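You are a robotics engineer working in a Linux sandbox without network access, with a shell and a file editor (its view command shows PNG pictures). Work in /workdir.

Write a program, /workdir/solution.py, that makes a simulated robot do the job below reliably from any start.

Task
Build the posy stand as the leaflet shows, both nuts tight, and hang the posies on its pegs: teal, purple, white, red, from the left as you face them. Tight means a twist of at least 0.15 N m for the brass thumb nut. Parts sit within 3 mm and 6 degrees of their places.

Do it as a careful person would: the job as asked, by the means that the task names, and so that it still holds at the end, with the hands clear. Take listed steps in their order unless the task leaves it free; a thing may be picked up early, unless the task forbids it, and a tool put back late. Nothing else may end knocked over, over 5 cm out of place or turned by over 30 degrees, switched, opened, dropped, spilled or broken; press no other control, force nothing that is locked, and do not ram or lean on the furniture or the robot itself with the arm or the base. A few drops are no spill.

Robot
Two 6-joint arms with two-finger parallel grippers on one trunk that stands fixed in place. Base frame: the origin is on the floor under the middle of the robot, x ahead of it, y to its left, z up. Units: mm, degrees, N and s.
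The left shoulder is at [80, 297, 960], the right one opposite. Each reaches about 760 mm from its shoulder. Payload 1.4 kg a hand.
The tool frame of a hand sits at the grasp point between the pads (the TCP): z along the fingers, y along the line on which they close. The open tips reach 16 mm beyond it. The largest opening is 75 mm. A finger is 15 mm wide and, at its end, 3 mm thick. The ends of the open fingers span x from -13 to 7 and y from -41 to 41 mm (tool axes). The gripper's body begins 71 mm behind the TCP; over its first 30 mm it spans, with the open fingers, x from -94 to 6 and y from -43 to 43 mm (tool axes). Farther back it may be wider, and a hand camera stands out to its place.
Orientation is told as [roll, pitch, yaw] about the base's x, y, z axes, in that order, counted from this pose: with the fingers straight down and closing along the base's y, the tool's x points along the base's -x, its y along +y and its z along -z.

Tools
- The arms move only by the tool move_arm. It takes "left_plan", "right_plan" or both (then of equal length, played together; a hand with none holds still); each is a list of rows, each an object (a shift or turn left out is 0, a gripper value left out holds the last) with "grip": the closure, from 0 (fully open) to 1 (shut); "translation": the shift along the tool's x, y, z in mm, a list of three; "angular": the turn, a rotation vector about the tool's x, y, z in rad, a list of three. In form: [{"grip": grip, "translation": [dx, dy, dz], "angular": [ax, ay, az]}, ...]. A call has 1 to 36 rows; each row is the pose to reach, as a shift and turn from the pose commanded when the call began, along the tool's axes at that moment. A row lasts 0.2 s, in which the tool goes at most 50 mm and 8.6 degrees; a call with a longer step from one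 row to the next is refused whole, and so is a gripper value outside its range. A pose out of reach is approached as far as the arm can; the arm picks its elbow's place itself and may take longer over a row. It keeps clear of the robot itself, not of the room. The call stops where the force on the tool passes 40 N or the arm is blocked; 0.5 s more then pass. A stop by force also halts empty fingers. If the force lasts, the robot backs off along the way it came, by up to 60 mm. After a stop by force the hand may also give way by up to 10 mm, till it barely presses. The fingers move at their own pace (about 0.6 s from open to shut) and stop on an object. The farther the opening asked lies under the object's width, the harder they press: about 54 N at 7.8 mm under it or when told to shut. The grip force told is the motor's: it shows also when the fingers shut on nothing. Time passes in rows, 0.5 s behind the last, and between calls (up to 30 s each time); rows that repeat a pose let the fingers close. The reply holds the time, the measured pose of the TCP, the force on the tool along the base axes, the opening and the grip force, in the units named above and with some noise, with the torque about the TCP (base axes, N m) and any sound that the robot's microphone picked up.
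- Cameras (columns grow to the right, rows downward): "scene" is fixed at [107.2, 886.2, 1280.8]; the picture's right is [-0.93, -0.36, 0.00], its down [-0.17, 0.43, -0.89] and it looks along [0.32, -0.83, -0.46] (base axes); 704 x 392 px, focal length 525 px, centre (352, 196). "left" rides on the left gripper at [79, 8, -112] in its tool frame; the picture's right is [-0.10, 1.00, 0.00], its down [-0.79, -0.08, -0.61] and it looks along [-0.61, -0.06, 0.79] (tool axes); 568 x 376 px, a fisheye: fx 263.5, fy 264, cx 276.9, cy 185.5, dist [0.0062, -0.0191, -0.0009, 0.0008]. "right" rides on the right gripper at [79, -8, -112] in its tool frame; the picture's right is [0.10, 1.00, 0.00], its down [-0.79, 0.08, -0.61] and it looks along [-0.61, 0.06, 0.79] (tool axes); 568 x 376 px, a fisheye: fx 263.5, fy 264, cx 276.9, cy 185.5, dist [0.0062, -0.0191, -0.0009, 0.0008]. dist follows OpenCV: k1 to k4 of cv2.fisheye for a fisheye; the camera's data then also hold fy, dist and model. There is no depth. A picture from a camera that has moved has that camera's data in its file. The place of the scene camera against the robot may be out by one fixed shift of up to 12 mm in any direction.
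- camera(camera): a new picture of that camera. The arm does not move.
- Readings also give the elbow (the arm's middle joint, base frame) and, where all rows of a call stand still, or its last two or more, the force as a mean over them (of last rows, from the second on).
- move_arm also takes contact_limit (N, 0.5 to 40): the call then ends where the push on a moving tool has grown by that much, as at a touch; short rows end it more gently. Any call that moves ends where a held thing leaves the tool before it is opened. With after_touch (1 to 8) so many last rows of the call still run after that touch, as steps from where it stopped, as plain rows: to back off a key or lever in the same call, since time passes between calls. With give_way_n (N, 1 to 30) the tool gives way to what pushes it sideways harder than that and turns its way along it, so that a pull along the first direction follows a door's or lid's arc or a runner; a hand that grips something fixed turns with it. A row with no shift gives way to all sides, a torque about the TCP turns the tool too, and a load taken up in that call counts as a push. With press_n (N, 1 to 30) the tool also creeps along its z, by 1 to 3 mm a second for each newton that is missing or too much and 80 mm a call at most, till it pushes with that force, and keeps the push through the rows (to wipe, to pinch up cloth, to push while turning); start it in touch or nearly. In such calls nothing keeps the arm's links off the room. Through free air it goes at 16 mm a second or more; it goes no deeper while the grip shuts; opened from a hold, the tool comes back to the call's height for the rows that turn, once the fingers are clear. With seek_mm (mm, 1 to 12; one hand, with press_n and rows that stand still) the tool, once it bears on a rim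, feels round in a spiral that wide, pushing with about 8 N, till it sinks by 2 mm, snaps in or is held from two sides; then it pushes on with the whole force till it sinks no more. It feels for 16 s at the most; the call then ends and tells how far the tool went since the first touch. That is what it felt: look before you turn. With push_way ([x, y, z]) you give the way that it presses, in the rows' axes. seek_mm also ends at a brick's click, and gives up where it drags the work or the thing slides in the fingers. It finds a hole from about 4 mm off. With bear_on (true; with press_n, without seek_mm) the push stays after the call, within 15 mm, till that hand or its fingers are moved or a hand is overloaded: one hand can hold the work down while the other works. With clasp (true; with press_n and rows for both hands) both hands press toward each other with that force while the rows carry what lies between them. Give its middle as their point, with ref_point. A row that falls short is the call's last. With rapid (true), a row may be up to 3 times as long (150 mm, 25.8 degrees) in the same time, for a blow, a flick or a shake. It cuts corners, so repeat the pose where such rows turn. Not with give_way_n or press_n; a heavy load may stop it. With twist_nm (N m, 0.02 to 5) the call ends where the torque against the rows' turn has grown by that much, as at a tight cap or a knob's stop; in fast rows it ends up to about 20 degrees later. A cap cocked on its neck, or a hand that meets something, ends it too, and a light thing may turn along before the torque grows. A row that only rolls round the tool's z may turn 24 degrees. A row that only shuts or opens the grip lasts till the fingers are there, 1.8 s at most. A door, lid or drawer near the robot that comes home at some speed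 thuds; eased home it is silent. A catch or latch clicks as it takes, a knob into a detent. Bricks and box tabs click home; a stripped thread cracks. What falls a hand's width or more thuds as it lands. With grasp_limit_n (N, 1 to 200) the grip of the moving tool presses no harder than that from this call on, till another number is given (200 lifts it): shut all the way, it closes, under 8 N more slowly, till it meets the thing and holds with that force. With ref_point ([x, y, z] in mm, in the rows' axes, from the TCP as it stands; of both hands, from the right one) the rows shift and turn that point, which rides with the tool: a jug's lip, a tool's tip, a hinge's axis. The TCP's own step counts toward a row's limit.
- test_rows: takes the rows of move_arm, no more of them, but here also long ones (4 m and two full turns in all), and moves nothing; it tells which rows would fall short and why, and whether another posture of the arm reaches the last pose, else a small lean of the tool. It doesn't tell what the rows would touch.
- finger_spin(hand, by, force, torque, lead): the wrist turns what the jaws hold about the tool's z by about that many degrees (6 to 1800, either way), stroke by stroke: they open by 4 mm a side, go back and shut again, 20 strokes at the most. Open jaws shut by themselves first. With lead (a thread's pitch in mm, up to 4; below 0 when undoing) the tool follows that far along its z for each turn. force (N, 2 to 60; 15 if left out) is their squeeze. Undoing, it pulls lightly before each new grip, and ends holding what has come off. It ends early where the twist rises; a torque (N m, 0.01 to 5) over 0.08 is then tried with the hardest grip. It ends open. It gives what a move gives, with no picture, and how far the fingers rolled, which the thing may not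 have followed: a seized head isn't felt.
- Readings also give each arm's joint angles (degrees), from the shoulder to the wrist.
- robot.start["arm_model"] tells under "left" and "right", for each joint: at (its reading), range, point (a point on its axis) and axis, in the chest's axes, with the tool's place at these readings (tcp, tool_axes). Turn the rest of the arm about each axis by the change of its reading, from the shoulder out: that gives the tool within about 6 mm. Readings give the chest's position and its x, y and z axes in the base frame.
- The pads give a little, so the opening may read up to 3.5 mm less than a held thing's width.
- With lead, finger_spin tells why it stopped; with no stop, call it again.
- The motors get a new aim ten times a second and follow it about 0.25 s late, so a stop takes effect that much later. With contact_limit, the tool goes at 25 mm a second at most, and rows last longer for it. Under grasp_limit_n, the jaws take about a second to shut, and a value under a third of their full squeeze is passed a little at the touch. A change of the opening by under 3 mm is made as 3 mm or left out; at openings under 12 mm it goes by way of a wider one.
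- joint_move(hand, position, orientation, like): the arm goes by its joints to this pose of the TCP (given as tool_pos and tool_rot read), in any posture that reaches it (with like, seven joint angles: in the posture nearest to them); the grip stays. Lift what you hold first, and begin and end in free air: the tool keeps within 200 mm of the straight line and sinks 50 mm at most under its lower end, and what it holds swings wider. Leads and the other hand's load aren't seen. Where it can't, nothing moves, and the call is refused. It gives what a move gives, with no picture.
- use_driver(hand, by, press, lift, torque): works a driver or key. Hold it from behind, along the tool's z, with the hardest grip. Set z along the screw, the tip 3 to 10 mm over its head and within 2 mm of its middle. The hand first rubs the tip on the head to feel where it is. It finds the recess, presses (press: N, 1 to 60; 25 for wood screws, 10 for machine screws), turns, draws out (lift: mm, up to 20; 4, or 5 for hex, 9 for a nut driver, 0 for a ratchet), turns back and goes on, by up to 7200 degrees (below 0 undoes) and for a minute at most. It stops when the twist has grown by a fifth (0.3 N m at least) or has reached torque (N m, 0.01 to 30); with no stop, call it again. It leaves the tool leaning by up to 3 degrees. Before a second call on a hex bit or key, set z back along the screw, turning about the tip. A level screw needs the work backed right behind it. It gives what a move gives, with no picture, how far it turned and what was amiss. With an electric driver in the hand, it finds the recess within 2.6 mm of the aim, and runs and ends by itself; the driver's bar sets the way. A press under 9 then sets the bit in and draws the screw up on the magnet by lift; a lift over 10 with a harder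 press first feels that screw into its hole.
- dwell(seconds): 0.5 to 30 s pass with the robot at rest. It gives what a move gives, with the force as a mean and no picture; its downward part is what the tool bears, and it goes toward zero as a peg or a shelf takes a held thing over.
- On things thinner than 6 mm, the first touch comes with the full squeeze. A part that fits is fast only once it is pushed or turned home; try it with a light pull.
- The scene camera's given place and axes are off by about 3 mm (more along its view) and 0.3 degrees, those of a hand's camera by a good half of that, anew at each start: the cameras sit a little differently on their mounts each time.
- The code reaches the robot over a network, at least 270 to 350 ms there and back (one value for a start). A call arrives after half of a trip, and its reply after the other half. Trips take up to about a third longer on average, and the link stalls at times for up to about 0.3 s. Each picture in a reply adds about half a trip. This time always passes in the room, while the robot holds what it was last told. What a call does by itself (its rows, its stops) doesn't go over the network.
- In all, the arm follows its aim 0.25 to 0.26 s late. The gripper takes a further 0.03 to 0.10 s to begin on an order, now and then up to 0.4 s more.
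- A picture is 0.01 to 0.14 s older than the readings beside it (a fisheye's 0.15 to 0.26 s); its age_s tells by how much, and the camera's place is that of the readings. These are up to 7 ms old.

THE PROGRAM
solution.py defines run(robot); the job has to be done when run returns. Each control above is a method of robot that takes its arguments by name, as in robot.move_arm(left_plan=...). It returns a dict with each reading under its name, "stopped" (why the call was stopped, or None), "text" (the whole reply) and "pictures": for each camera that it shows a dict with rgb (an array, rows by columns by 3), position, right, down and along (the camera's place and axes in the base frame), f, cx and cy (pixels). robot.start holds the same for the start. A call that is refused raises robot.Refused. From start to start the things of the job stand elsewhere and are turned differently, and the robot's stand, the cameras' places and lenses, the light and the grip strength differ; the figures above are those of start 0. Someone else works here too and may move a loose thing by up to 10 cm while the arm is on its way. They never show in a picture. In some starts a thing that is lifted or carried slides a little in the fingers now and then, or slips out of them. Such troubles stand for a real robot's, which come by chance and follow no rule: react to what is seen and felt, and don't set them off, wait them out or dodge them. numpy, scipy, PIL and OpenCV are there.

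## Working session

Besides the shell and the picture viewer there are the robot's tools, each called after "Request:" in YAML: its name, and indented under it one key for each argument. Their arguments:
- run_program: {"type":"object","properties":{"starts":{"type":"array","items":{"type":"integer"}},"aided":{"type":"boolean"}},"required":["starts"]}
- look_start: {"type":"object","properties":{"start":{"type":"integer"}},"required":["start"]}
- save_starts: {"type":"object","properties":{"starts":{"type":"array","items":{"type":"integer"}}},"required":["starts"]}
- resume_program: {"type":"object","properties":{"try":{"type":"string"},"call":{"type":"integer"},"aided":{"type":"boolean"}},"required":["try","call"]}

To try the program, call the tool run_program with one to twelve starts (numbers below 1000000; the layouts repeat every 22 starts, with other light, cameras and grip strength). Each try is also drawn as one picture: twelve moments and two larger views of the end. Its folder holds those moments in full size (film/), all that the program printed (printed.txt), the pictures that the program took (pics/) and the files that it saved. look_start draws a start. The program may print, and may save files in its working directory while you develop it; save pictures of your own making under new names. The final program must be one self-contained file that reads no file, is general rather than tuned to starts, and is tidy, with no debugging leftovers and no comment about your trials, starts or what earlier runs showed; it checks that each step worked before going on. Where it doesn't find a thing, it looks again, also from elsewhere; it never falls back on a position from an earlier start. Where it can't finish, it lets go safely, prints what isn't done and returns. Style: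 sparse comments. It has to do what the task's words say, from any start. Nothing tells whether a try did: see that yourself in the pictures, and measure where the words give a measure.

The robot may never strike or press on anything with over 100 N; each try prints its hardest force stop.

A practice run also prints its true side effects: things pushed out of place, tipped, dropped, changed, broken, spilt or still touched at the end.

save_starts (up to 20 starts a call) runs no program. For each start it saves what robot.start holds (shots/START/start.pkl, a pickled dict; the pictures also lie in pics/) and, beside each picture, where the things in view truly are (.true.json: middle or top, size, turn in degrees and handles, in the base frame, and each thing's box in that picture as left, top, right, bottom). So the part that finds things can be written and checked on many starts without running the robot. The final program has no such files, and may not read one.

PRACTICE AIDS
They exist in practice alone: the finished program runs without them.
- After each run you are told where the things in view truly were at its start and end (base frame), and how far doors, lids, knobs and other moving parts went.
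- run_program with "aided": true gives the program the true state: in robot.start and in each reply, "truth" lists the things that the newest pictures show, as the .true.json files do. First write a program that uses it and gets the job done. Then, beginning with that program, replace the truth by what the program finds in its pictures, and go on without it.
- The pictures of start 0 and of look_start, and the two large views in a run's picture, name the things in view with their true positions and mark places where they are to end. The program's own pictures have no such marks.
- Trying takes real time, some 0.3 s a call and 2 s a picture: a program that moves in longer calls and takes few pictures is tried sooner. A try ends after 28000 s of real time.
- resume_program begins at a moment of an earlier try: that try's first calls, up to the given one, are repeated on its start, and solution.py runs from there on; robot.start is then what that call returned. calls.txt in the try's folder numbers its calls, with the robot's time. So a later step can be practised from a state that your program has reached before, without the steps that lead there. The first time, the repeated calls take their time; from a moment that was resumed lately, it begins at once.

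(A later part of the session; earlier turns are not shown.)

```bash
cd /workdir/dev && cat src/h_job.py
```

```text
# The job

SIDE_HOLD = holds(POST, [88], [0], [21])[0]
SKEWS = np.array([0, -8, 8, -16, 16, -24, 24])
TWIST, FREE_RUN = 0.33, 1900
PLAY = {POST: scatter(0.3, 0.45), RAIL: scatter((1.5, 1.5, 0.3), (1, 0.1, 0.4)), NUT: scatter((0.3, 0.3, 0.8), 1),
        POSY: twists(shift(RING)) * scatter((1, 1, 4), (12, 4, 2))}


def socket(side, quarter=0):
    return shift(side * SPAN, 0, BASE_TOP - TENON) @ spin(Z, 90 * np.asarray(quarter)) @ spin(Y, -90)


def hook(peg, out=0.0, rise=0.0, skew=0.0):
    """Where a posy hangs in the rail's frame, drawn out along its peg and lifted."""
    ring = peg * X + (PEG_ROOT + PEG_TIP) / 2 + out * unit(PEG_TIP - PEG_ROOT) + (rise - RING_RADIUS + RING_WIRE + 2) * Z
    return pose(p=ring) @ spin(Z, 90 + skew) @ spin(Y, -90) @ shift(-RING)


def awkwardness(T):
    """How far a place of the stand is from those where both arms work well; up to 1 will do."""
    x, y = T[..., 0, 3], T[..., 1, 3]
    return np.max([np.abs(x - 425) / 35, np.abs(y - 75) / 85, np.abs(wrap(yaw_of(T) + 90 - 0.1 * y)) / 10], 0)


class Job(Handler):

    def __init__(self, robot):
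        super().__init__(robot)
        self.planted, self.started, self.turned, self.tight, self.complete = {}, {}, {}, set(), False

    def watch(self, arm, target, tools, elevation=35, skip=(), distance=(150, 230), slant=0.0):
        """Brings the other hand's camera to see the target from the side while this arm is at these poses."""
        other, tools = self.world.other(arm), np.array(tools)
        own = unit((carry(tools[-1], place(arm.camera.offset)) - target) * (1, 1, 0))

        def prefer(v):
            overlap = (unit(v * (1, 1, 0)) @ own) ** 2
            return -1.4 * np.abs(overlap - slant) - np.abs(np.arcsin(v[:, 2]) / DEG - elevation) / 50

        for farther in (1, 1.4, 1.9):
            T = self.viewpoint(other, target, prefer, farther * np.array(distance), self.reach(arm, tools), skip)
            if T is not None:
                with suppress(Setback):
                    self.grip(other, 0)
                    self.travel(other, T)
                    return (other,)
        return ()

    def align(self, arm, target, point, watchers, within):
        """Settles a point of the held part where target() puts it, until the cameras agree."""
        part = arm.held
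        for _ in range(3):
            self.settle(arm, target() @ inv(part.offset), within, carry(part.offset, point), 2)
            seen = self.sees(part, arm, *watchers) or self.check_hold(arm, *watchers)
            if seen and norm((carry(target(), point) - carry(part.pose, point))[:2]) < 1.3 * within:
                return

    def carry_to(self, arm, T, mm=5.0, press=0.0, point=(0, 0, 0), shake=1.0):
        """Moves the held part straight to T, pressing down with this point of it if that meets something."""
        self.line(arm, T @ inv(arm.held.offset), mm, (carry(T, point), -press * Z), shake)

    def unsettle(self, share=1.0):
        """Allows for a touch having shifted the base, or what sits on it within its play."""
        world = self.world
        world.base.loosen(share * scatter((0.7, 0.7, 0), (0, 0, 0.3)))
        for part in world.posts + [world.rail]:
            if part.parent is world.base:
                part.reset(world.base, part.local, PLAY[part.kind])

    def insert(self, arm, above, point, watchers, within, press):
        """Lowers the held part until it enters; above(h) is its pose with that point h over the entry."""
        part = arm.held
        self.unsettle()
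        self.check_hold(arm, *watchers)
        for attempt in range(12):
            aside = pose(p=carry(spin(Z, 137.5 * attempt), 0.65 * np.sqrt(max(attempt - 1, 0)) * X))
            self.align(arm, lambda: aside @ above(4.5), point, watchers, within)
            self.carry_to(arm, aside @ above(-7), 3, press, point)
            self.check_hold(arm, *watchers)
            if (carry(part.pose, point) - carry(above(0), point))[2] < -4:
                return
            self.carry_to(arm, aside @ above(7), shake=0)
            self.unsettle()
            self.sees(part, arm, *watchers)
        raise Setback("the %s won't go into its place" % part.name)

    def press_home(self, arm, seat, watchers):
        """The last few millimetres may be left to the part's weight."""
        part = arm.held
        for press, allowed in ((1, 1.5), (2, 2), (3, 8)):
            self.carry_to(arm, seat(), 4, press)
            self.check_hold(arm, *watchers)
            if (carry(part.pose, part.kind.cloud) - carry(seat(), part.kind.cloud))[:, 2].mean() < allowed:
                return self.line(arm, arm.pose, shake=1.0)
        raise Setback("the %s sticks on its way home" % part.name)

    def mount(self, arm, parent, local, opening):
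        """Lets go of the held part at its place on the stand."""
        part = arm.held
        self.let_go(arm, opening)
        part.reset(parent, local, PLAY[part.kind])

    def expect(self, arm, *parts):
        """Makes sure that fitted parts are in their places, looking from elsewhere if need be."""
        unseen = set(parts)
        if arm:
            unseen -= {p for p, seen in self.look(arm)[1].items() if seen}
        for part in parts:
            for attempt in range(5):
                if part in unseen:
                    self.unsettle(3 * attempt)
                    seen = self.inspect(carry(part.pose, part.kind.middle), lambda v: 0.5 * self.rng.random(len(v)) - v[:, 0],
                                        (170, 300), [part, self.world.rail])
                    unseen -= {p for p in seen if seen[p]}
            if part in unseen:
                part.lose()
                raise Setback("the %s isn't in its place" % part.name)

    def post_costs(self, arm, G, side, post):
        """What it takes to set a post into a socket with this hold, for each of its four turns."""
        tools = raised(self.world.base.pose @ socket(side, range(4)) @ G, (0, 25, 55))
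        return [cost + (cost < np.inf and self.tightness(arm, T, 40, self.obstacles(arm, [post]), 5))
                for cost, T in zip(strain(arm, tools), tools)]

    def post_options(self, post, side):
        return [(min(self.post_costs(arm, G, side, post)) + G[0, 3] / 200 - G[0, 2], arm, G)
                for arm in self.world.arms for G in holds(POST, (62, 76, 90), [0], (11, 16, 21, 26))]

    def plant_post(self, post, side):
        base = self.world.base
        arm = self.fetch(post, self.post_options(post, side))
        seat = socket(side, np.argmin(self.post_costs(arm, inv(post.offset), side, post)))

        def above(height):
            return shift(z=TENON + height) @ base.pose @ seat

        tools = np.array([above(35), above(-TENON), above(5)]) @ inv(post.offset)
        self.make_way(arm, tools)
        self.travel(arm, tools[0])
        with self.close_work(arm):
            watchers = self.watch(arm, carry(base.pose, (side * SPAN, 0, 45)), tools, skip=[post, base])
            self.insert(arm, above, (0, 0, 0), watchers, 1.3, 3.0)
            self.press_home(arm, lambda: above(-TENON), watchers)
        self.mount(arm, base, seat, 45)
        self.planted[side] = post
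        self.line(arm, arm.pose @ shift(z=-50))
        self.expect(arm, post)

    def slides(self):
        """Ways for the base to a good place, within the ground and past as few parts as can be."""
        base, rng, count = self.world.base, self.rng, 1500
        y = rng.uniform(10, 140, count)
        goals = np.c_[rng.uniform(405, 445, count), y]
        turn = wrap(0.1 * y - 90 + rng.uniform(-5, 5, count) - yaw_of(base.pose))
        turn -= 360 * np.sign(turn) * (np.abs(turn) > 130) * rng.integers(2, size=count)
        bulge = rng.normal(0, 1, (count, 1, 2)) * (15 + np.abs(turn) / 4)[:, None, None]
        s = np.linspace(0, 1, 31)[:, None]
        xy = place(base.pose)[:2] * (1 - s) + goals[:, None] * s + bulge * np.sin(np.pi * s)
        turns = spin(Z, yaw_of(base.pose) + turn[:, None] * s.T)
        extent = carry(turns, corners(BASE.solids[0]))[..., :2].max(-2)
        xy = np.minimum(np.maximum(xy, self.ground[0] + extent), self.ground[1] - extent - 5)
        paths = shift(xy[..., 0], xy[..., 1], TABLE) @ turns
        costs = awkwardness(paths[:, -1]) + np.abs(turn) / 200 + norm(np.diff(xy, axis=1), axis=-1).sum(1) / 300
        for part in self.lying_parts():
            points = carry(part.pose, np.unique(part.kind.cloud * (1, 1, 0), axis=0))
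            gaps = box_distance(carry(inv(paths[:, 2::2]), points)[..., :2], BASE.solids[0][:, :2])
            costs += 1.5 * (gaps.min((1, 2)) < 14)
        return paths[np.argsort(costs)]

    def lying_parts(self):
        return [p for p in self.world.parts if p.parent is None and p.kind is not BASE]

    def grabs(self, path):
        """Splits a way of the base into stretches (arm, side, seat, poses), each dragged in one hold."""
        choices, stretches, at = [], [], 0
        for arm, side, quarter in product(self.world.arms, (-1, 1), range(4)):
            tools = (path @ socket(side, quarter) @ SIDE_HOLD)[:, None] @ shift(z=np.array([0, -55]))
            choices.append((arm, side, socket(side, quarter), tools, np.r_[arm.room(tools).min(1), 0]))
        while at < len(path) - 1:
            best, most = None, at + 0.5
            for arm, side, seat, tools, room in choices:
                end = at - 1
                while room[end + 1] > 5 and self.tightness(
                        arm, tools[end + 1], 50, self.walls_and([(path[end + 1], FRAME[side < 0])]), 12) < np.inf:
                    end += 1
                if end > at and end + min(room[at:end + 1].min(), 20) / 21 > most:
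                    best, most = (arm, side, seat, path[at:end + 1]), end + min(room[at:end + 1].min(), 20) / 21
            if not best:
                return None
            stretches.append(best)
            at = int(most)
        return stretches

    def walls_and(self, things):
        return [(np.eye(4), wall) for wall in self.walls] + things

    def bring_base(self):
        """Clears a way and slides the base, by its posts, to where the arms can finish the stand."""
        rail = self.world.rail
        self.free_up(rail)
        for path in self.slides()[:200:8]:
            stretches = self.grabs(path)
            self.goal, self.reserved = path[-1], [(T, BASE.solids[0] + [[-4], [4]]) for T in path[::2]]
            try:
                if stretches and self.plan(rail, self.options(rail, path[-1])):
                    break
            except Setback:
                continue
        else:
            raise Setback("no way to bring the base within reach")
        for part in self.lying_parts():
            if self.in_the_way(part, self.reserved) or self.gets_hemmed_in(part):
                self.make_ready(part, self.options(part, self.goal))
        for arm, side, seat, poses in stretches:
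            self.drag(arm, self.planted[side], seat, poses)
        self.goal, self.reserved = None, []

    def gets_hemmed_in(self, part):
        """Whether a hand can get at this part with ease now, but not once the stand is in its place."""
        later = self.obstacles(None, [part, self.world.base] + self.world.posts) + self.coming(part)
        return not self.graspable(part, later, 1.6) and self.graspable(part, self.obstacles(None, [part]), 1.6)

    def drag(self, arm, post, seat, path):
        base = self.world.base
        post.reset(base, seat, PLAY[POST])
        self.park(self.world.other(arm))
        self.grip(arm, 50)
        self.travel(arm, post.pose @ SIDE_HOLD @ shift(z=-55))
        self.look(arm)
        self.settle(arm, post.pose @ SIDE_HOLD @ shift(z=-35), 1.5, tries=2)
        self.settle(arm, post.pose @ SIDE_HOLD, 1.2, tries=2)
        self.grip(arm, 0)
        hold = inv(base.pose) @ arm.pose
        self.curve(arm, path @ hold, 7, 2, (place(path[-1] @ hold), -0.5 * Z))
        self.line(arm, lying(BASE, arm.pose @ inv(hold)) @ hold, 4, shake=1.0)
        self.grip(arm, 45)
        base.lay(arm.pose @ inv(hold), 4, 2)
        self.line(arm, arm.pose @ shift(z=-55))
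        self.look(arm)

    def options(self, part, stand):
        """The holds (cost, arm, hold) in which a part can go onto the stand at this place."""
        if part.kind is RAIL:
            return self.rail_options(stand)
        if part.kind is POSY:
            return self.posy_options(stand, PEGS[COLOURS.index(part.name)])
        return [o for side in (-1, 1) for o in self.nut_options(carry(stand, (side * SPAN, 0, STUD_TOP)))]

    def rail_options(self, stand):
        frame = self.walls_and([(stand, b) for b in FRAME[:2]])
        return [(strain(arm, tools) + self.tightness(arm, tools, 45, frame, 4) + abs(G[0, 3]) / 150 + G[2, 2], arm, G)
                for arm in self.world.arms for G in holds(RAIL, (0, -60, 60), (0, 180), range(-15, -45, -5), 5)
                for tools in [raised(stand @ RAIL_SEAT @ G, (0, 35, 60))] if strain(arm, tools) < np.inf]

    def stud(self, side):
        return carry(self.planted[side].pose, STUD_TIP * X)

    def fit_rail(self):
        base, rail = self.world.base, self.world.rail
        arm = self.fetch(rail, self.options(rail, base.pose))
        far = max((-1, 1), key=lambda side: norm(self.stud(side) - arm.chain.root))

        def above(side, height, other_height):
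            end = self.stud(side) + height * Z
            along = unit(end - self.stud(-side) - other_height * Z) * side
            across = unit(np.cross(Z, along))
            return pose(np.c_[along, across, np.cross(along, across)], end - side * SPAN * along)

        tools = np.array([above(far, 25, 25), above(far, -35, -35), above(far, 0, 8)]) @ inv(rail.offset)
        self.make_way(arm, tools)
        self.travel(arm, tools[0])
        with self.close_work(arm):
            watchers = self.watch(arm, self.stud(far), tools, 15, [rail, self.planted[far]])
            self.insert(arm, lambda h: above(far, h, max(h + 10, 6)), far * SPAN * X, watchers, 1.0, 0.7)
            watchers = self.watch(arm, self.stud(-far), tools, 35, [rail, self.planted[-far]]) or watchers
            self.insert(arm, lambda h: above(-far, h, min(h - 6, -9)), -far * SPAN * X, watchers, 1.0, 0.7)
            self.press_home(arm, lambda: base.pose @ RAIL_SEAT, watchers)
        self.mount(arm, base, RAIL_SEAT, 42)
        self.line(arm, shift(z=10) @ arm.pose @ shift(z=-40))
        self.expect(arm, rail)

    def sweep(self, arm, top, G):
        """The headings, in turning order, through which this hold can run a nut down from the stud's top."""
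        yaws = np.arctan2(*(top - arm.chain.root)[1::-1]) / DEG + np.arange(100, -101, -4)
        good = arm.room(raised(pose(p=top) @ spin(Z, yaws) @ G, (-14, 10))).min(1) > 5
        middle = len(yaws) // 2
        return yaws[np.r_[np.cumprod(good[middle::-1])[:0:-1], np.cumprod(good[middle:])] > 0]

    def nut_options(self, top, headings=range(0, 360, 10)):
        options = []
        for arm, pitch in product(self.world.arms, range(-15, -41, -5)):
            span = len(self.sweep(arm, top, holds(NUT, [0], [0], [pitch])[0]))
            options += [(3.5 - span / 10 - pitch / 30, arm, G) for G in holds(NUT, [0], headings, [pitch]) if span > 15]
        return options

    def start_nut(self, nut, side):
        """Slips a nut over a stud, down to where the thread begins."""
        post = self.planted[side]
        arm = self.fetch(nut, self.nut_options(self.stud(side)))
        heading = yaw_of(inv(nut.offset) @ spin(Y, 180))
        yaws = self.sweep(arm, self.stud(side), spin(Z, -heading) @ inv(nut.offset))
        if len(yaws) < 8:
            raise Setback("the nut lies askew in the fingers")

        def above(height):
            return pose(p=self.stud(side) + height * Z) @ spin(Z, np.median(yaws) - heading)

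        tools = np.array([above(22), above(0)]) @ inv(nut.offset)
        self.make_way(arm, tools)
        self.travel(arm, tools[0])
        with self.close_work(arm):
            watchers = self.watch(arm, self.stud(side), tools, 10, [post, self.world.rail])
            self.insert(arm, above, (0, 0, 0), watchers, 0.8, 0.5)
            self.line(arm, arm.pose, shake=1.0)
        self.mount(arm, post, shift(STUD_TIP - 7) @ spin(Y, 90), 40)
        self.started[side], self.turned[nut] = nut, 0
        self.line(arm, shift(z=25) @ arm.pose)
        self.expect(arm, nut)

    def tighten(self, nut, side):
        """Runs a nut down in long, light strokes and, near its seat, draws it up in small steps."""
        _, arm, G = min(self.nut_options(self.stud(side), [0]), key=lambda o: o[0], default=(0, None, 0))
        if not arm:
            raise DeadEnd("the nut is out of reach")
        yaws = self.sweep(arm, self.stud(side), G)

        def tools(yaw, lift=0):
            return shift(z=lift) @ pose(p=place(nut.pose)) @ spin(Z, yaw) @ G

        def height():
            return nut.offset[0, 3] - SHOULDER - RAIL_TOP

        def swing_back(lift, looking):
            """Looks from both ends of the stroke fix the nut's place."""
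            if looking:
                self.unsettle(2)
                nut.reset(nut.parent, shift(nut.offset[0, 3]) @ spin(Y, 90), PLAY[NUT])
                self.look(arm)
            self.curve(arm, tools(yaws[::-1], lift), 24, 7.5, shake=1.0)
            if looking:
                self.look(arm)
            if norm(place(arm.pose - tools(yaws[0]))) > 1.8:
                self.settle(arm, tools(yaws[0]), 1.5, tries=2)

        self.park(self.world.other(arm))
        self.grip(arm, 40)
        self.travel(arm, tools(yaws[-1], 25))
        with self.close_work(arm):
            swing_back(15, True)
            for stroke in range(int(3600 / np.ptp(yaws))):
                push = (place(nut.pose), -1.0 * Z * (height() > 4.5))
                if height() > 1 and self.turned[nut] < FREE_RUN:
                    self.turned[nut] += np.ptp(yaws)
                    self.pinch(arm, 20)
                    self.curve(arm, tools(yaws), 20, 7, push)
                elif self.draw_up(arm, tools(np.arange(yaws[0], yaws[-1], -1)), push):
                    break
                nut.local = shift(-np.clip(height(), 0, np.ptp(yaws) / 360)) @ nut.local
                self.grip(arm, 40)
                swing_back(0, stroke % 3 == 2)
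            else:
                raise Setback("the nut doesn't get tight")
        self.grip(arm, 44)
        self.line(arm, shift(z=25) @ arm.pose)
        self.unsettle(6)
        nut.loosen(PLAY[NUT])
        self.expect(arm, nut)
        if height() > 1.5:
            raise Setback("the nut binds above its seat")
        self.tight.add(nut)

    def pinch(self, arm, force):
        self.grip(arm, 0, force)
        if abs(arm.opening - NUT.width + 1) > 3.5:
            raise Setback("missed the nut on its stud")

    def draw_up(self, arm, tools, push):
        """Steps through poses a degree apart, with the hardest grip, until the twist is well over what is asked."""
        self.pinch(arm, 200)
        at = 8
        while at < len(tools):
            self.line(arm, tools[at], push=push)
            if arm.twist > TWIST:
                return True
            at += 3 if arm.twist > TWIST / 2 else 8
        return False

    def posy_costs(self, arm, G, stand, peg):
        """What it takes to hang a posy with this hold, for each of the SKEWS."""
        tools = stand @ RAIL_SEAT @ np.stack([hook(peg, out, 6, SKEWS) for out in (0, 30, 60)], 1) @ G
        frame = self.walls_and([(stand, b) for b in FRAME[:2] + [RAIL.solids[0] + place(RAIL_SEAT)]])
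        return [cost + abs(skew) / 6 + (cost < np.inf and self.tightness(arm, T, 30, frame, 4))
                for cost, skew, T in zip(strain(arm, tools), SKEWS, tools)]

    def posy_options(self, stand, peg):
        return [(min(self.posy_costs(arm, G, stand, peg)), arm, G)
                for arm in self.world.arms for G in holds(POSY, [19], [0], range(-10, 26, 5))]

    def hang(self, posy, peg):
        base, rail = self.world.base, self.world.rail
        arm = self.fetch(posy, self.posy_options(base.pose, peg))
        skew = SKEWS[np.argmin(self.posy_costs(arm, inv(posy.offset), base.pose, peg))]

        def before(out, rise=6):
            return rail.pose @ hook(peg, out, rise, skew)

        tools = np.array([before(0), before(55), before(30)]) @ inv(posy.offset)
        self.make_way(arm, tools)
        self.travel(arm, tools[1])
        with self.close_work(arm):
            for elevation in (25, 50):
                watchers = self.watch(arm, carry(before(35), RING * X), tools, elevation, [posy, rail], (170, 280), 0.3)
                if self.check_hold(arm, *watchers):
                    break
            self.align(arm, lambda: before(30), RING * X, watchers, 2.0)
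            self.carry_to(arm, before(0), 5)
            self.settle(arm, before(0, 1) @ inv(posy.offset), 1.2, carry(posy.offset, RING * X), 2)
        self.mount(arm, rail, hook(peg), 30)
        self.line(arm, before(55, 1) @ inv(before(0, 1)) @ arm.pose)
        self.expect(arm, posy)

    def loose(self, parts):
        return [p for p in parts if not p.rides_on(self.world.base)]

    def review(self):
        """Looks over all that is fitted."""
        self.expect(None, *[p for p in self.world.parts if p.rides_on(self.world.base)])

    def final_check(self):
        self.review()
        self.complete = True

    def next_step(self):
        """The first step of the leaflet that isn't done yet, with its arguments."""
        world, base = self.world, self.world.base
        self.planted, self.started = ({side: p for side, p in fitted.items() if not self.loose([p])}
                                      for fitted in (self.planted, self.started))
        self.tight &= set(self.started.values())
        for side in sorted((-1, 1), key=lambda s: carry(base.pose, s * SPAN * X)[1]):
            if side not in self.planted:
                return self.plant_post, min(self.loose(world.posts), key=lambda p: p.pose[0, 3]), side
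        if self.loose([world.rail]):
            return (self.bring_base,) if awkwardness(base.pose) > 1.3 else (self.fit_rail,)
        for side in (1, -1):
            if side not in self.started:
                return self.start_nut, min(self.loose(world.nuts), key=lambda p: p.pose[1, 3]), side
            if self.started[side] not in self.tight:
                return self.tighten, self.started[side], side
        for posy, peg in zip(world.posies, PEGS):
            if self.loose([posy]):
                return self.hang, posy, peg
        return (self.final_check,)

    def empty_hands(self):
        for arm in self.world.arms:
            if arm.held:
                self.lay_aside(arm)

    def work(self):
        """Takes step after step; after a setback it first empties the hands and takes stock."""
        while self.setbacks < 25:
            try:
                self.empty_hands()
                if self.ground is None:
                    self.survey()
                self.find(self.world.base)
                self.review()
                while not self.complete:
                    for part in self.world.parts:
                        self.find(part)
                    step, *arguments = self.next_step()
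                    step(*arguments)
                return
            except (Setback, np.linalg.LinAlgError) as setback:
                print("Setback:", setback)
                self.goal, self.reserved, self.setbacks = None, [], self.setbacks + 1
        raise DeadEnd("too many setbacks")

    def withdraw(self):
        for action in [self.empty_hands] * 2 + [partial(self.park, arm) for arm in self.world.arms] * 2:
            with suppress(Setback):
                action()

    def unfinished(self):
        world = self.world
        return (["the %s isn't on the stand" % p.name for p in self.loose(world.parts[1:])]
                + ["a nut isn't tight" for nut in world.nuts if nut not in self.tight])


def run(robot):
    job = Job(robot)
    try:
        job.work()
        print("The stand is built and the posies hang on it.")
    except DeadEnd as reason:
        print("Stopped: %s. Not done: %s." % (reason, "; ".join(job.unfinished()) or "the final check"))
    finally:
        job.withdraw()
```

```bash
cd /workdir/dev && cp -r src src_051 && awk 'length>120{print FILENAME":"FNR": "length}' src/*.py; cat harness.py; cat edit.py
```

```text
src/c_vision.py:102: 123
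src/c_vision.py:140: 123
src/e_search.py:47: 122
src/e_search.py:164: 130
src/e_search.py:169: 131
src/e_search.py:190: 124
src/g_handling.py:122: 121
src/g_handling.py:196: 121
src/g_handling.py:206: 121
src/g_handling.py:212: 121
src/h_job.py:18: 121
src/h_job.py:115: 126
import sys,os,time,pickle,traceback
import functools
os.environ['OPENBLAS_NUM_THREADS']='1'
import posy
from dv import *
import dv
class Spy:
    def __init__(s,robot,n=0):
        s.r=robot; s.n=n; s.start=robot.start; s.Refused=robot.Refused; s.t=robot.start['t']; s.f=open('log.txt','a'); s.truth=[]
    def log(s,*a): print(f'[{s.n} {s.t:.0f}]',*a,file=s.f,flush=True)
    def __getattr__(s,name):
        def f(**k):
            s.n+=1; r=getattr(s.r,name)(**k); s.t=r.get('t',s.t); s.last=r
            if r.get('truth'): s.truth=r['truth']
            if r.get('stopped'): s.log('STOPPED',r['stopped'])
            if 'sound' in r.get('text','') or 'heard' in r.get('text',''): s.log('SOUND',[l for l in r['text'].split('\n') if 'sound' in l or 'heard' in l])
            return r
        return f
S=None; J=None; MOT=[]; SB=[]
def log(*a): S.log(*a)
def say(*a): print(f'[{S.n} {S.t:.0f}]',*a,flush=True); S.log(*a)
def short(T): return str(np.r_[place(T),Rotation.from_matrix((T@spin(Y,180))[:3,:3]).as_euler('xyz',degrees=True)].round(1))
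def instrument():
    R=posy.Rig; look=R.look; play=R.play
    def look2(self,arm):
        was=[(p.known,p.sure) for p in self.world.parts]; t=time.process_time(); before=pickle.dumps(self.world)
        view,seen=look(self,arm); pic=S.last['pictures'][arm.name]
        os.makedirs('looks',exist_ok=True)
        pickle.dump((before,arm.name,{k:v for k,v in pic.items() if k!='rgb'},cv2.imencode('.png',pic['rgb'])[1]),open(f'looks/{S.n}.pkl','wb'))
        if S.last.get('truth'): json.dump(S.last['truth'],open(f'looks/{S.n}.json','w'))
        log('look',arm.name,' '.join(f"{p.name}{'+' if r else '!'}"+(f'{p.edge.match:.2f}/{p.edge.firm:.2f}' if getattr(p,'edge',0) else '') for p,r in seen.items() if r is not None),f'{time.process_time()-t:.1f}s')
        for p,(k,s) in zip(self.world.parts,was):
            if (p.known,p.sure)!=(k,s):
                c=carry(p.pose,p.kind.middle); tr=[x for x in S.last.get('truth') or [] if (p.name+' posy' if p.kind is POSY else p.name) in x['name']]
                tr=min(tr,key=lambda x:norm(x['centre']-c),default=None)
                (say if p.astray else log)('  ',p.name,'sure' if p.sure else 'known' if p.known else 'DROPPED',c.round(),'yaw %.0f tilt %.0f'%(yaw_of(p.pose),np.arccos(np.clip(p.pose[2,2],-1,1))/DEG),'| true',tr and (tr['centre'],tr['yaw'],tr['tilt']))
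        return view,seen
    def play2(self,arm,path,grips=None,**o):
        q0=arm.q.copy(); c0=self.command(arm)
        try: play(self,arm,path,grips,**o)
        finally:
            MOT.append((S.n,arm.name,q0,c0,np.array(path),arm.q.copy(),arm.held and arm.held.name))
            log('  play',arm.name,len(path),short(arm.pose),'lag',((self.command(arm)-arm.q)/DEG).round(2),'F',S.last.get(arm.name+'_contact_force'),'T',arm.twist,'w',arm.opening)
    R.look=look2; R.play=play2
    for cls in (posy.Handler,posy.Job):
        for name,f in list(vars(cls).items()):
            if callable(f) and name not in ('__init__','tightness','graspable','move','spots','in_the_way','make_way','post_costs','lying_parts','walls_and','stud','options','carry_to','post_options','posy_costs','posy_options','nut_options','rail_options','sweep','loose','coming','accessible','next_step','pinch','seize','fetch','make_ready','find','work','empty_hands','sees','unsettle','unfinished','withdraw','mount','let_go','plan') and not isinstance(f,staticmethod):
                def wrap_(f,name):
                    @functools.wraps(f)
                    def g(self,*a,**k):
                        log('>',name,*[x.name if hasattr(x,'name') else x for x in a if hasattr(x,'name') or isinstance(x,(int,float,str))])
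                        try: return f(self,*a,**k)
                        except posy.Setback as e:
                            if not hasattr(e,'told'):
                                e.told=1; say('SETBACK in',name,':',e); SB.append(str(e))
                                if SB.count(str(e))>(6 if 'slipped' in str(e) else 4): raise posy.DeadEnd('dev limit')
                            raise
                    return g
                setattr(cls,name,wrap_(f,name))
def mark(job,tag,quiet=False,**extra):
    r=job.robot; job.robot=None
    pickle.dump((S.n,job,extra),open(f'state_{tag}.pkl','wb')); job.robot=r; quiet or say('MARK',tag)
def begin(robot,state=None):
    global S,J
    instrument(); AFTER()
    if state:
        n,job,extra=pickle.load(open('/workdir/runs/'+state+'.pkl','rb')); S=Spy(robot,n); job.robot=S; job.extra=extra; upgrade(job)
    else: S=Spy(robot); job=posy.Job(S)
    J=job; return job
def end():
    pickle.dump(MOT,open('motion.pkl','wb')); say('END cpu',round(time.process_time()))
def truth(*names):
    return [(t['name'].split()[-1],t['centre'],t['yaw'],t['tilt']) for t in S.truth if any(n in t['name'] for n in names) and t['centre'][2]>(752 if 'base' in t['name'] else 770)]

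def upgrade(job):
    for k,v in dict(setbacks=0,complete=False,turned={n:0 for n in job.world.nuts}).items(): vars(job).setdefault(k,v)
    for a in job.world.arms:
        if not hasattr(a,'backlash'): a.backlash=a.state.add(a.BACKLASH)
    for p in job.world.parts:
        for k,v in dict(astray=False,misses=0,sure=p.known,searches=0,seen_from=None,lay_as=np.eye(4)).items(): vars(p).setdefault(k,v)
        p.odds=np.pad(p.odds,(0,len(p.PLACES)-len(p.odds)),constant_values=0.01)
def NEAR(job):
    return [(p.name,carry(p.pose,p.kind.cloud).min(0)) for p in job.world.parts if p.sure and not p.astray]
class Until(Exception): pass
def go(robot,state=None,until=None):
    job=begin(robot,state); ns=job.next_step; names=[]
    def next_step():
        step=type(job).next_step(job); name=step[0].__name__
        del job.next_step; mark(job,f'{S.n}',quiet=True); job.next_step=next_step
        log('STEP',name,*[getattr(x,'name',x) for x in step[1:]])
        if name==until: raise Until
        return step
    job.next_step=next_step
    try: job.work(); say('DONE'); job.withdraw()
    except DeadEnd as e: say('FAILED',e,job.unfinished()); job.withdraw()
    except Until: pass
    finally: end()

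def inject(p,most,seed):
    """dev only: let the carried part go early in its first travel"""
    rng=np.random.default_rng(seed); left=[most]; count={}
    play=posy.Rig.play; seize=posy.Handler.seize
    def seize2(self,arm,part,G): count[arm.name]=0; return seize(self,arm,part,G)
    def play3(self,arm,path,grips=None,**o):
        if arm.held and not grips:
            count[arm.name]=count.get(arm.name,9)+1
            if count[arm.name]==2 and len(path)>14 and left[0]>0 and rng.random()<p.get(arm.held.kind.name,0):
                left[0]-=1; k=int(rng.integers(5,min(len(path)-6,30))); part=arm.held
                play(self,arm,path[:k+2],[1.0]*k+[0.45]*2,grasp_limit_n=200); say('INJECT',part.name,'at',place(arm.pose).round())
                self.grip(arm,0)
                if arm.opening<part.kind.width-6:
                    arm.held=None; part.lose(); raise posy.Setback('the %s slipped out'%part.name)
                path=path[k+2:]
        return play(self,arm,path,grips,**o)
    posy.Rig.play=play3; posy.Handler.seize=seize2
def drops(robot,state=None,until=None,p=dict(post=.4,rail=.5,nut=.5,posy=.35),most=7,seed=None):
    import zlib
    global AFTER
    AFTER=lambda: inject(p,most,zlib.crc32(str(robot.start['left_tool_pos']).encode()+robot.start['pictures']['scene']['rgb'].tobytes()) if seed is None else seed)
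    go(robot,state,until)
AFTER=lambda:None

def trials(robot,state,methods,N=8):
    rng=np.random.default_rng(0)
    def insert(self,arm,above,point,watchers,within=1.0,press=0.0):
        part=arm.held; self.unsettle(); self.check_hold(arm,*watchers); res={m:[] for m in methods}
        for k in range(N):
            err=pose(p=np.r_[rng.normal(0,0.4,2),0])
            for m in methods:
                way=carry(spin(Z,yaw_of(self.world.base.pose)+45+90*k),X)
                def at(off,lean,h): T=above(h); return err@pose(p=off*way)@about(carry(T,point),np.cross(Z,way),lean)@T
                try:
                    press,rad,turns,depth=m
                    self.align(arm,lambda:at(0,0,4.5),point,watchers,1.3); x0=(carry(part.pose,point)-carry(above(0),point))
                    if not rad: self.carry_to(arm,at(0,0,-depth),3,press)
                    else:
                        T=at(0,0,-depth)@inv(part.offset); push=(carry(above(0),point),-press*Z)
                        n=6*turns; s_=np.arange(n+1)/n; off=carry(spin(Z,60*np.arange(n+1)),X)*(rad*np.minimum(1-s_,6*s_))[:,None]
                        q=self.reach(arm,pose(p=off)@T); q=q+self.lead(arm,q[-1],push)
                        c=self.command(arm)
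                        self.play(arm,np.vstack([np.linspace(c,q[0],6)[1:],q[1:],q[-1:]]))
                except Setback as e: say('skip',e); continue
                F=S.last.get(arm.name+'_contact_force'); self.unsettle(2); self.check_hold(arm,*watchers)
                d=(carry(part.pose,point)-carry(above(0),point)); res[m].append(float(round(d[2],1))); log('TRIAL',m,k,x0.round(1),d.round(1),F,[(t['centre'],t['yaw'],t['tilt']) for t in S.truth if 'stand base' in t['name']])
                self.line(arm,arm.pose,shake=1.0)
                self.carry_to(arm,above(9),2,shake=1); self.unsettle(3); self.sees(part,arm,*watchers)
        for m in methods: say(m,res[m])
        raise Until
    posy.Job.insert=insert
    go(robot,state)

def replay(robot,run,look,call,cuts):
    """plays a logged path in pieces, with scene pictures"""
    import looks
    job=begin(robot); job.world=looks.load(run,look)[0]
    M=pickle.load(open(f'/workdir/runs/{run}/motion.pkl','rb')); n,name,q0,c0,path,q1,held=[m for m in M if m[0]==call][0]
    arm=getattr(job.world,name); arm.aim=arm.chain.tool(c0); at=0
    def show(k):
        r=robot.camera(camera='scene'); print(k,[(t['centre'],t['yaw'],t['tilt']) for t in r['truth'] if 'stand base' in t['name'] or 'rail' in t['name']])
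        cv2.imwrite(f'rp_{k:02d}.png',r['pictures']['scene']['rgb'][:,:,::-1])
    show(0)
    for k in cuts:
        job.play(arm,path[at:k]); at=k; print(S.last['stopped'],S.last['text']); show(k)

def resync(robot,run,look,call):
    import looks
    job=begin(robot); job.world=looks.load(run,look)[0]
    M=pickle.load(open(f'/workdir/runs/{run}/motion.pkl','rb')); n,name,q0,c0,path,q1,held=[m for m in M if m[0]==call][0]
    arm=getattr(job.world,name); arm.aim=arm.chain.tool(c0)
    rows=lambda p:[{"translation": d[:3].tolist(), "angular": d[3:].tolist()} for d in nudge_of(inv(arm.aim) @ arm.chain.tool(p))]
    r=robot.test_rows(right_plan=rows(path[:36])); print({k:v for k,v in r.items() if k!='truth'})
    job.play(arm,path[:36]); r=S.last; print({k:v for k,v in r.items() if k not in('text','truth') and 'left' not in k})
    try:
        r=robot.joint_move(hand='right',position=r['right_tool_pos'],orientation=r['right_tool_rot'],like=r['right_joint angles']); print(r['text']); arm.aim=arm.reading(S.last)
    except robot.Refused as e: print('refused',e); arm.aim=arm.chain.tool(path[29])
    job.play(arm,path[28::-1]); print('lag',(job.command(arm)-arm.q)/DEG)
    job.play(arm,path[0]+posy.SHAKE); print('lag',(job.command(arm)-arm.q)/DEG)
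    r=robot.move_arm(right_plan=[{"translation":[0,0,-10]}],contact_limit=0.5); print(r['stopped'])

def tease(robot,state):
    posy.STEM_HOLDS=tuple(h for h in posy.STEM_HOLDS if h[2]>-35)
    t=posy.Handler.tease_out
    def pick(self,arm,part,G): raise Until
    posy.Handler.pick=pick
    go(robot,state)
def sub(f,a,b,n=1):
    f='/workdir/dev/src/'+f; s=open(f).read(); assert s.count(a)==n,(f,a,s.count(a)); open(f,'w').write(s.replace(a,b))
```

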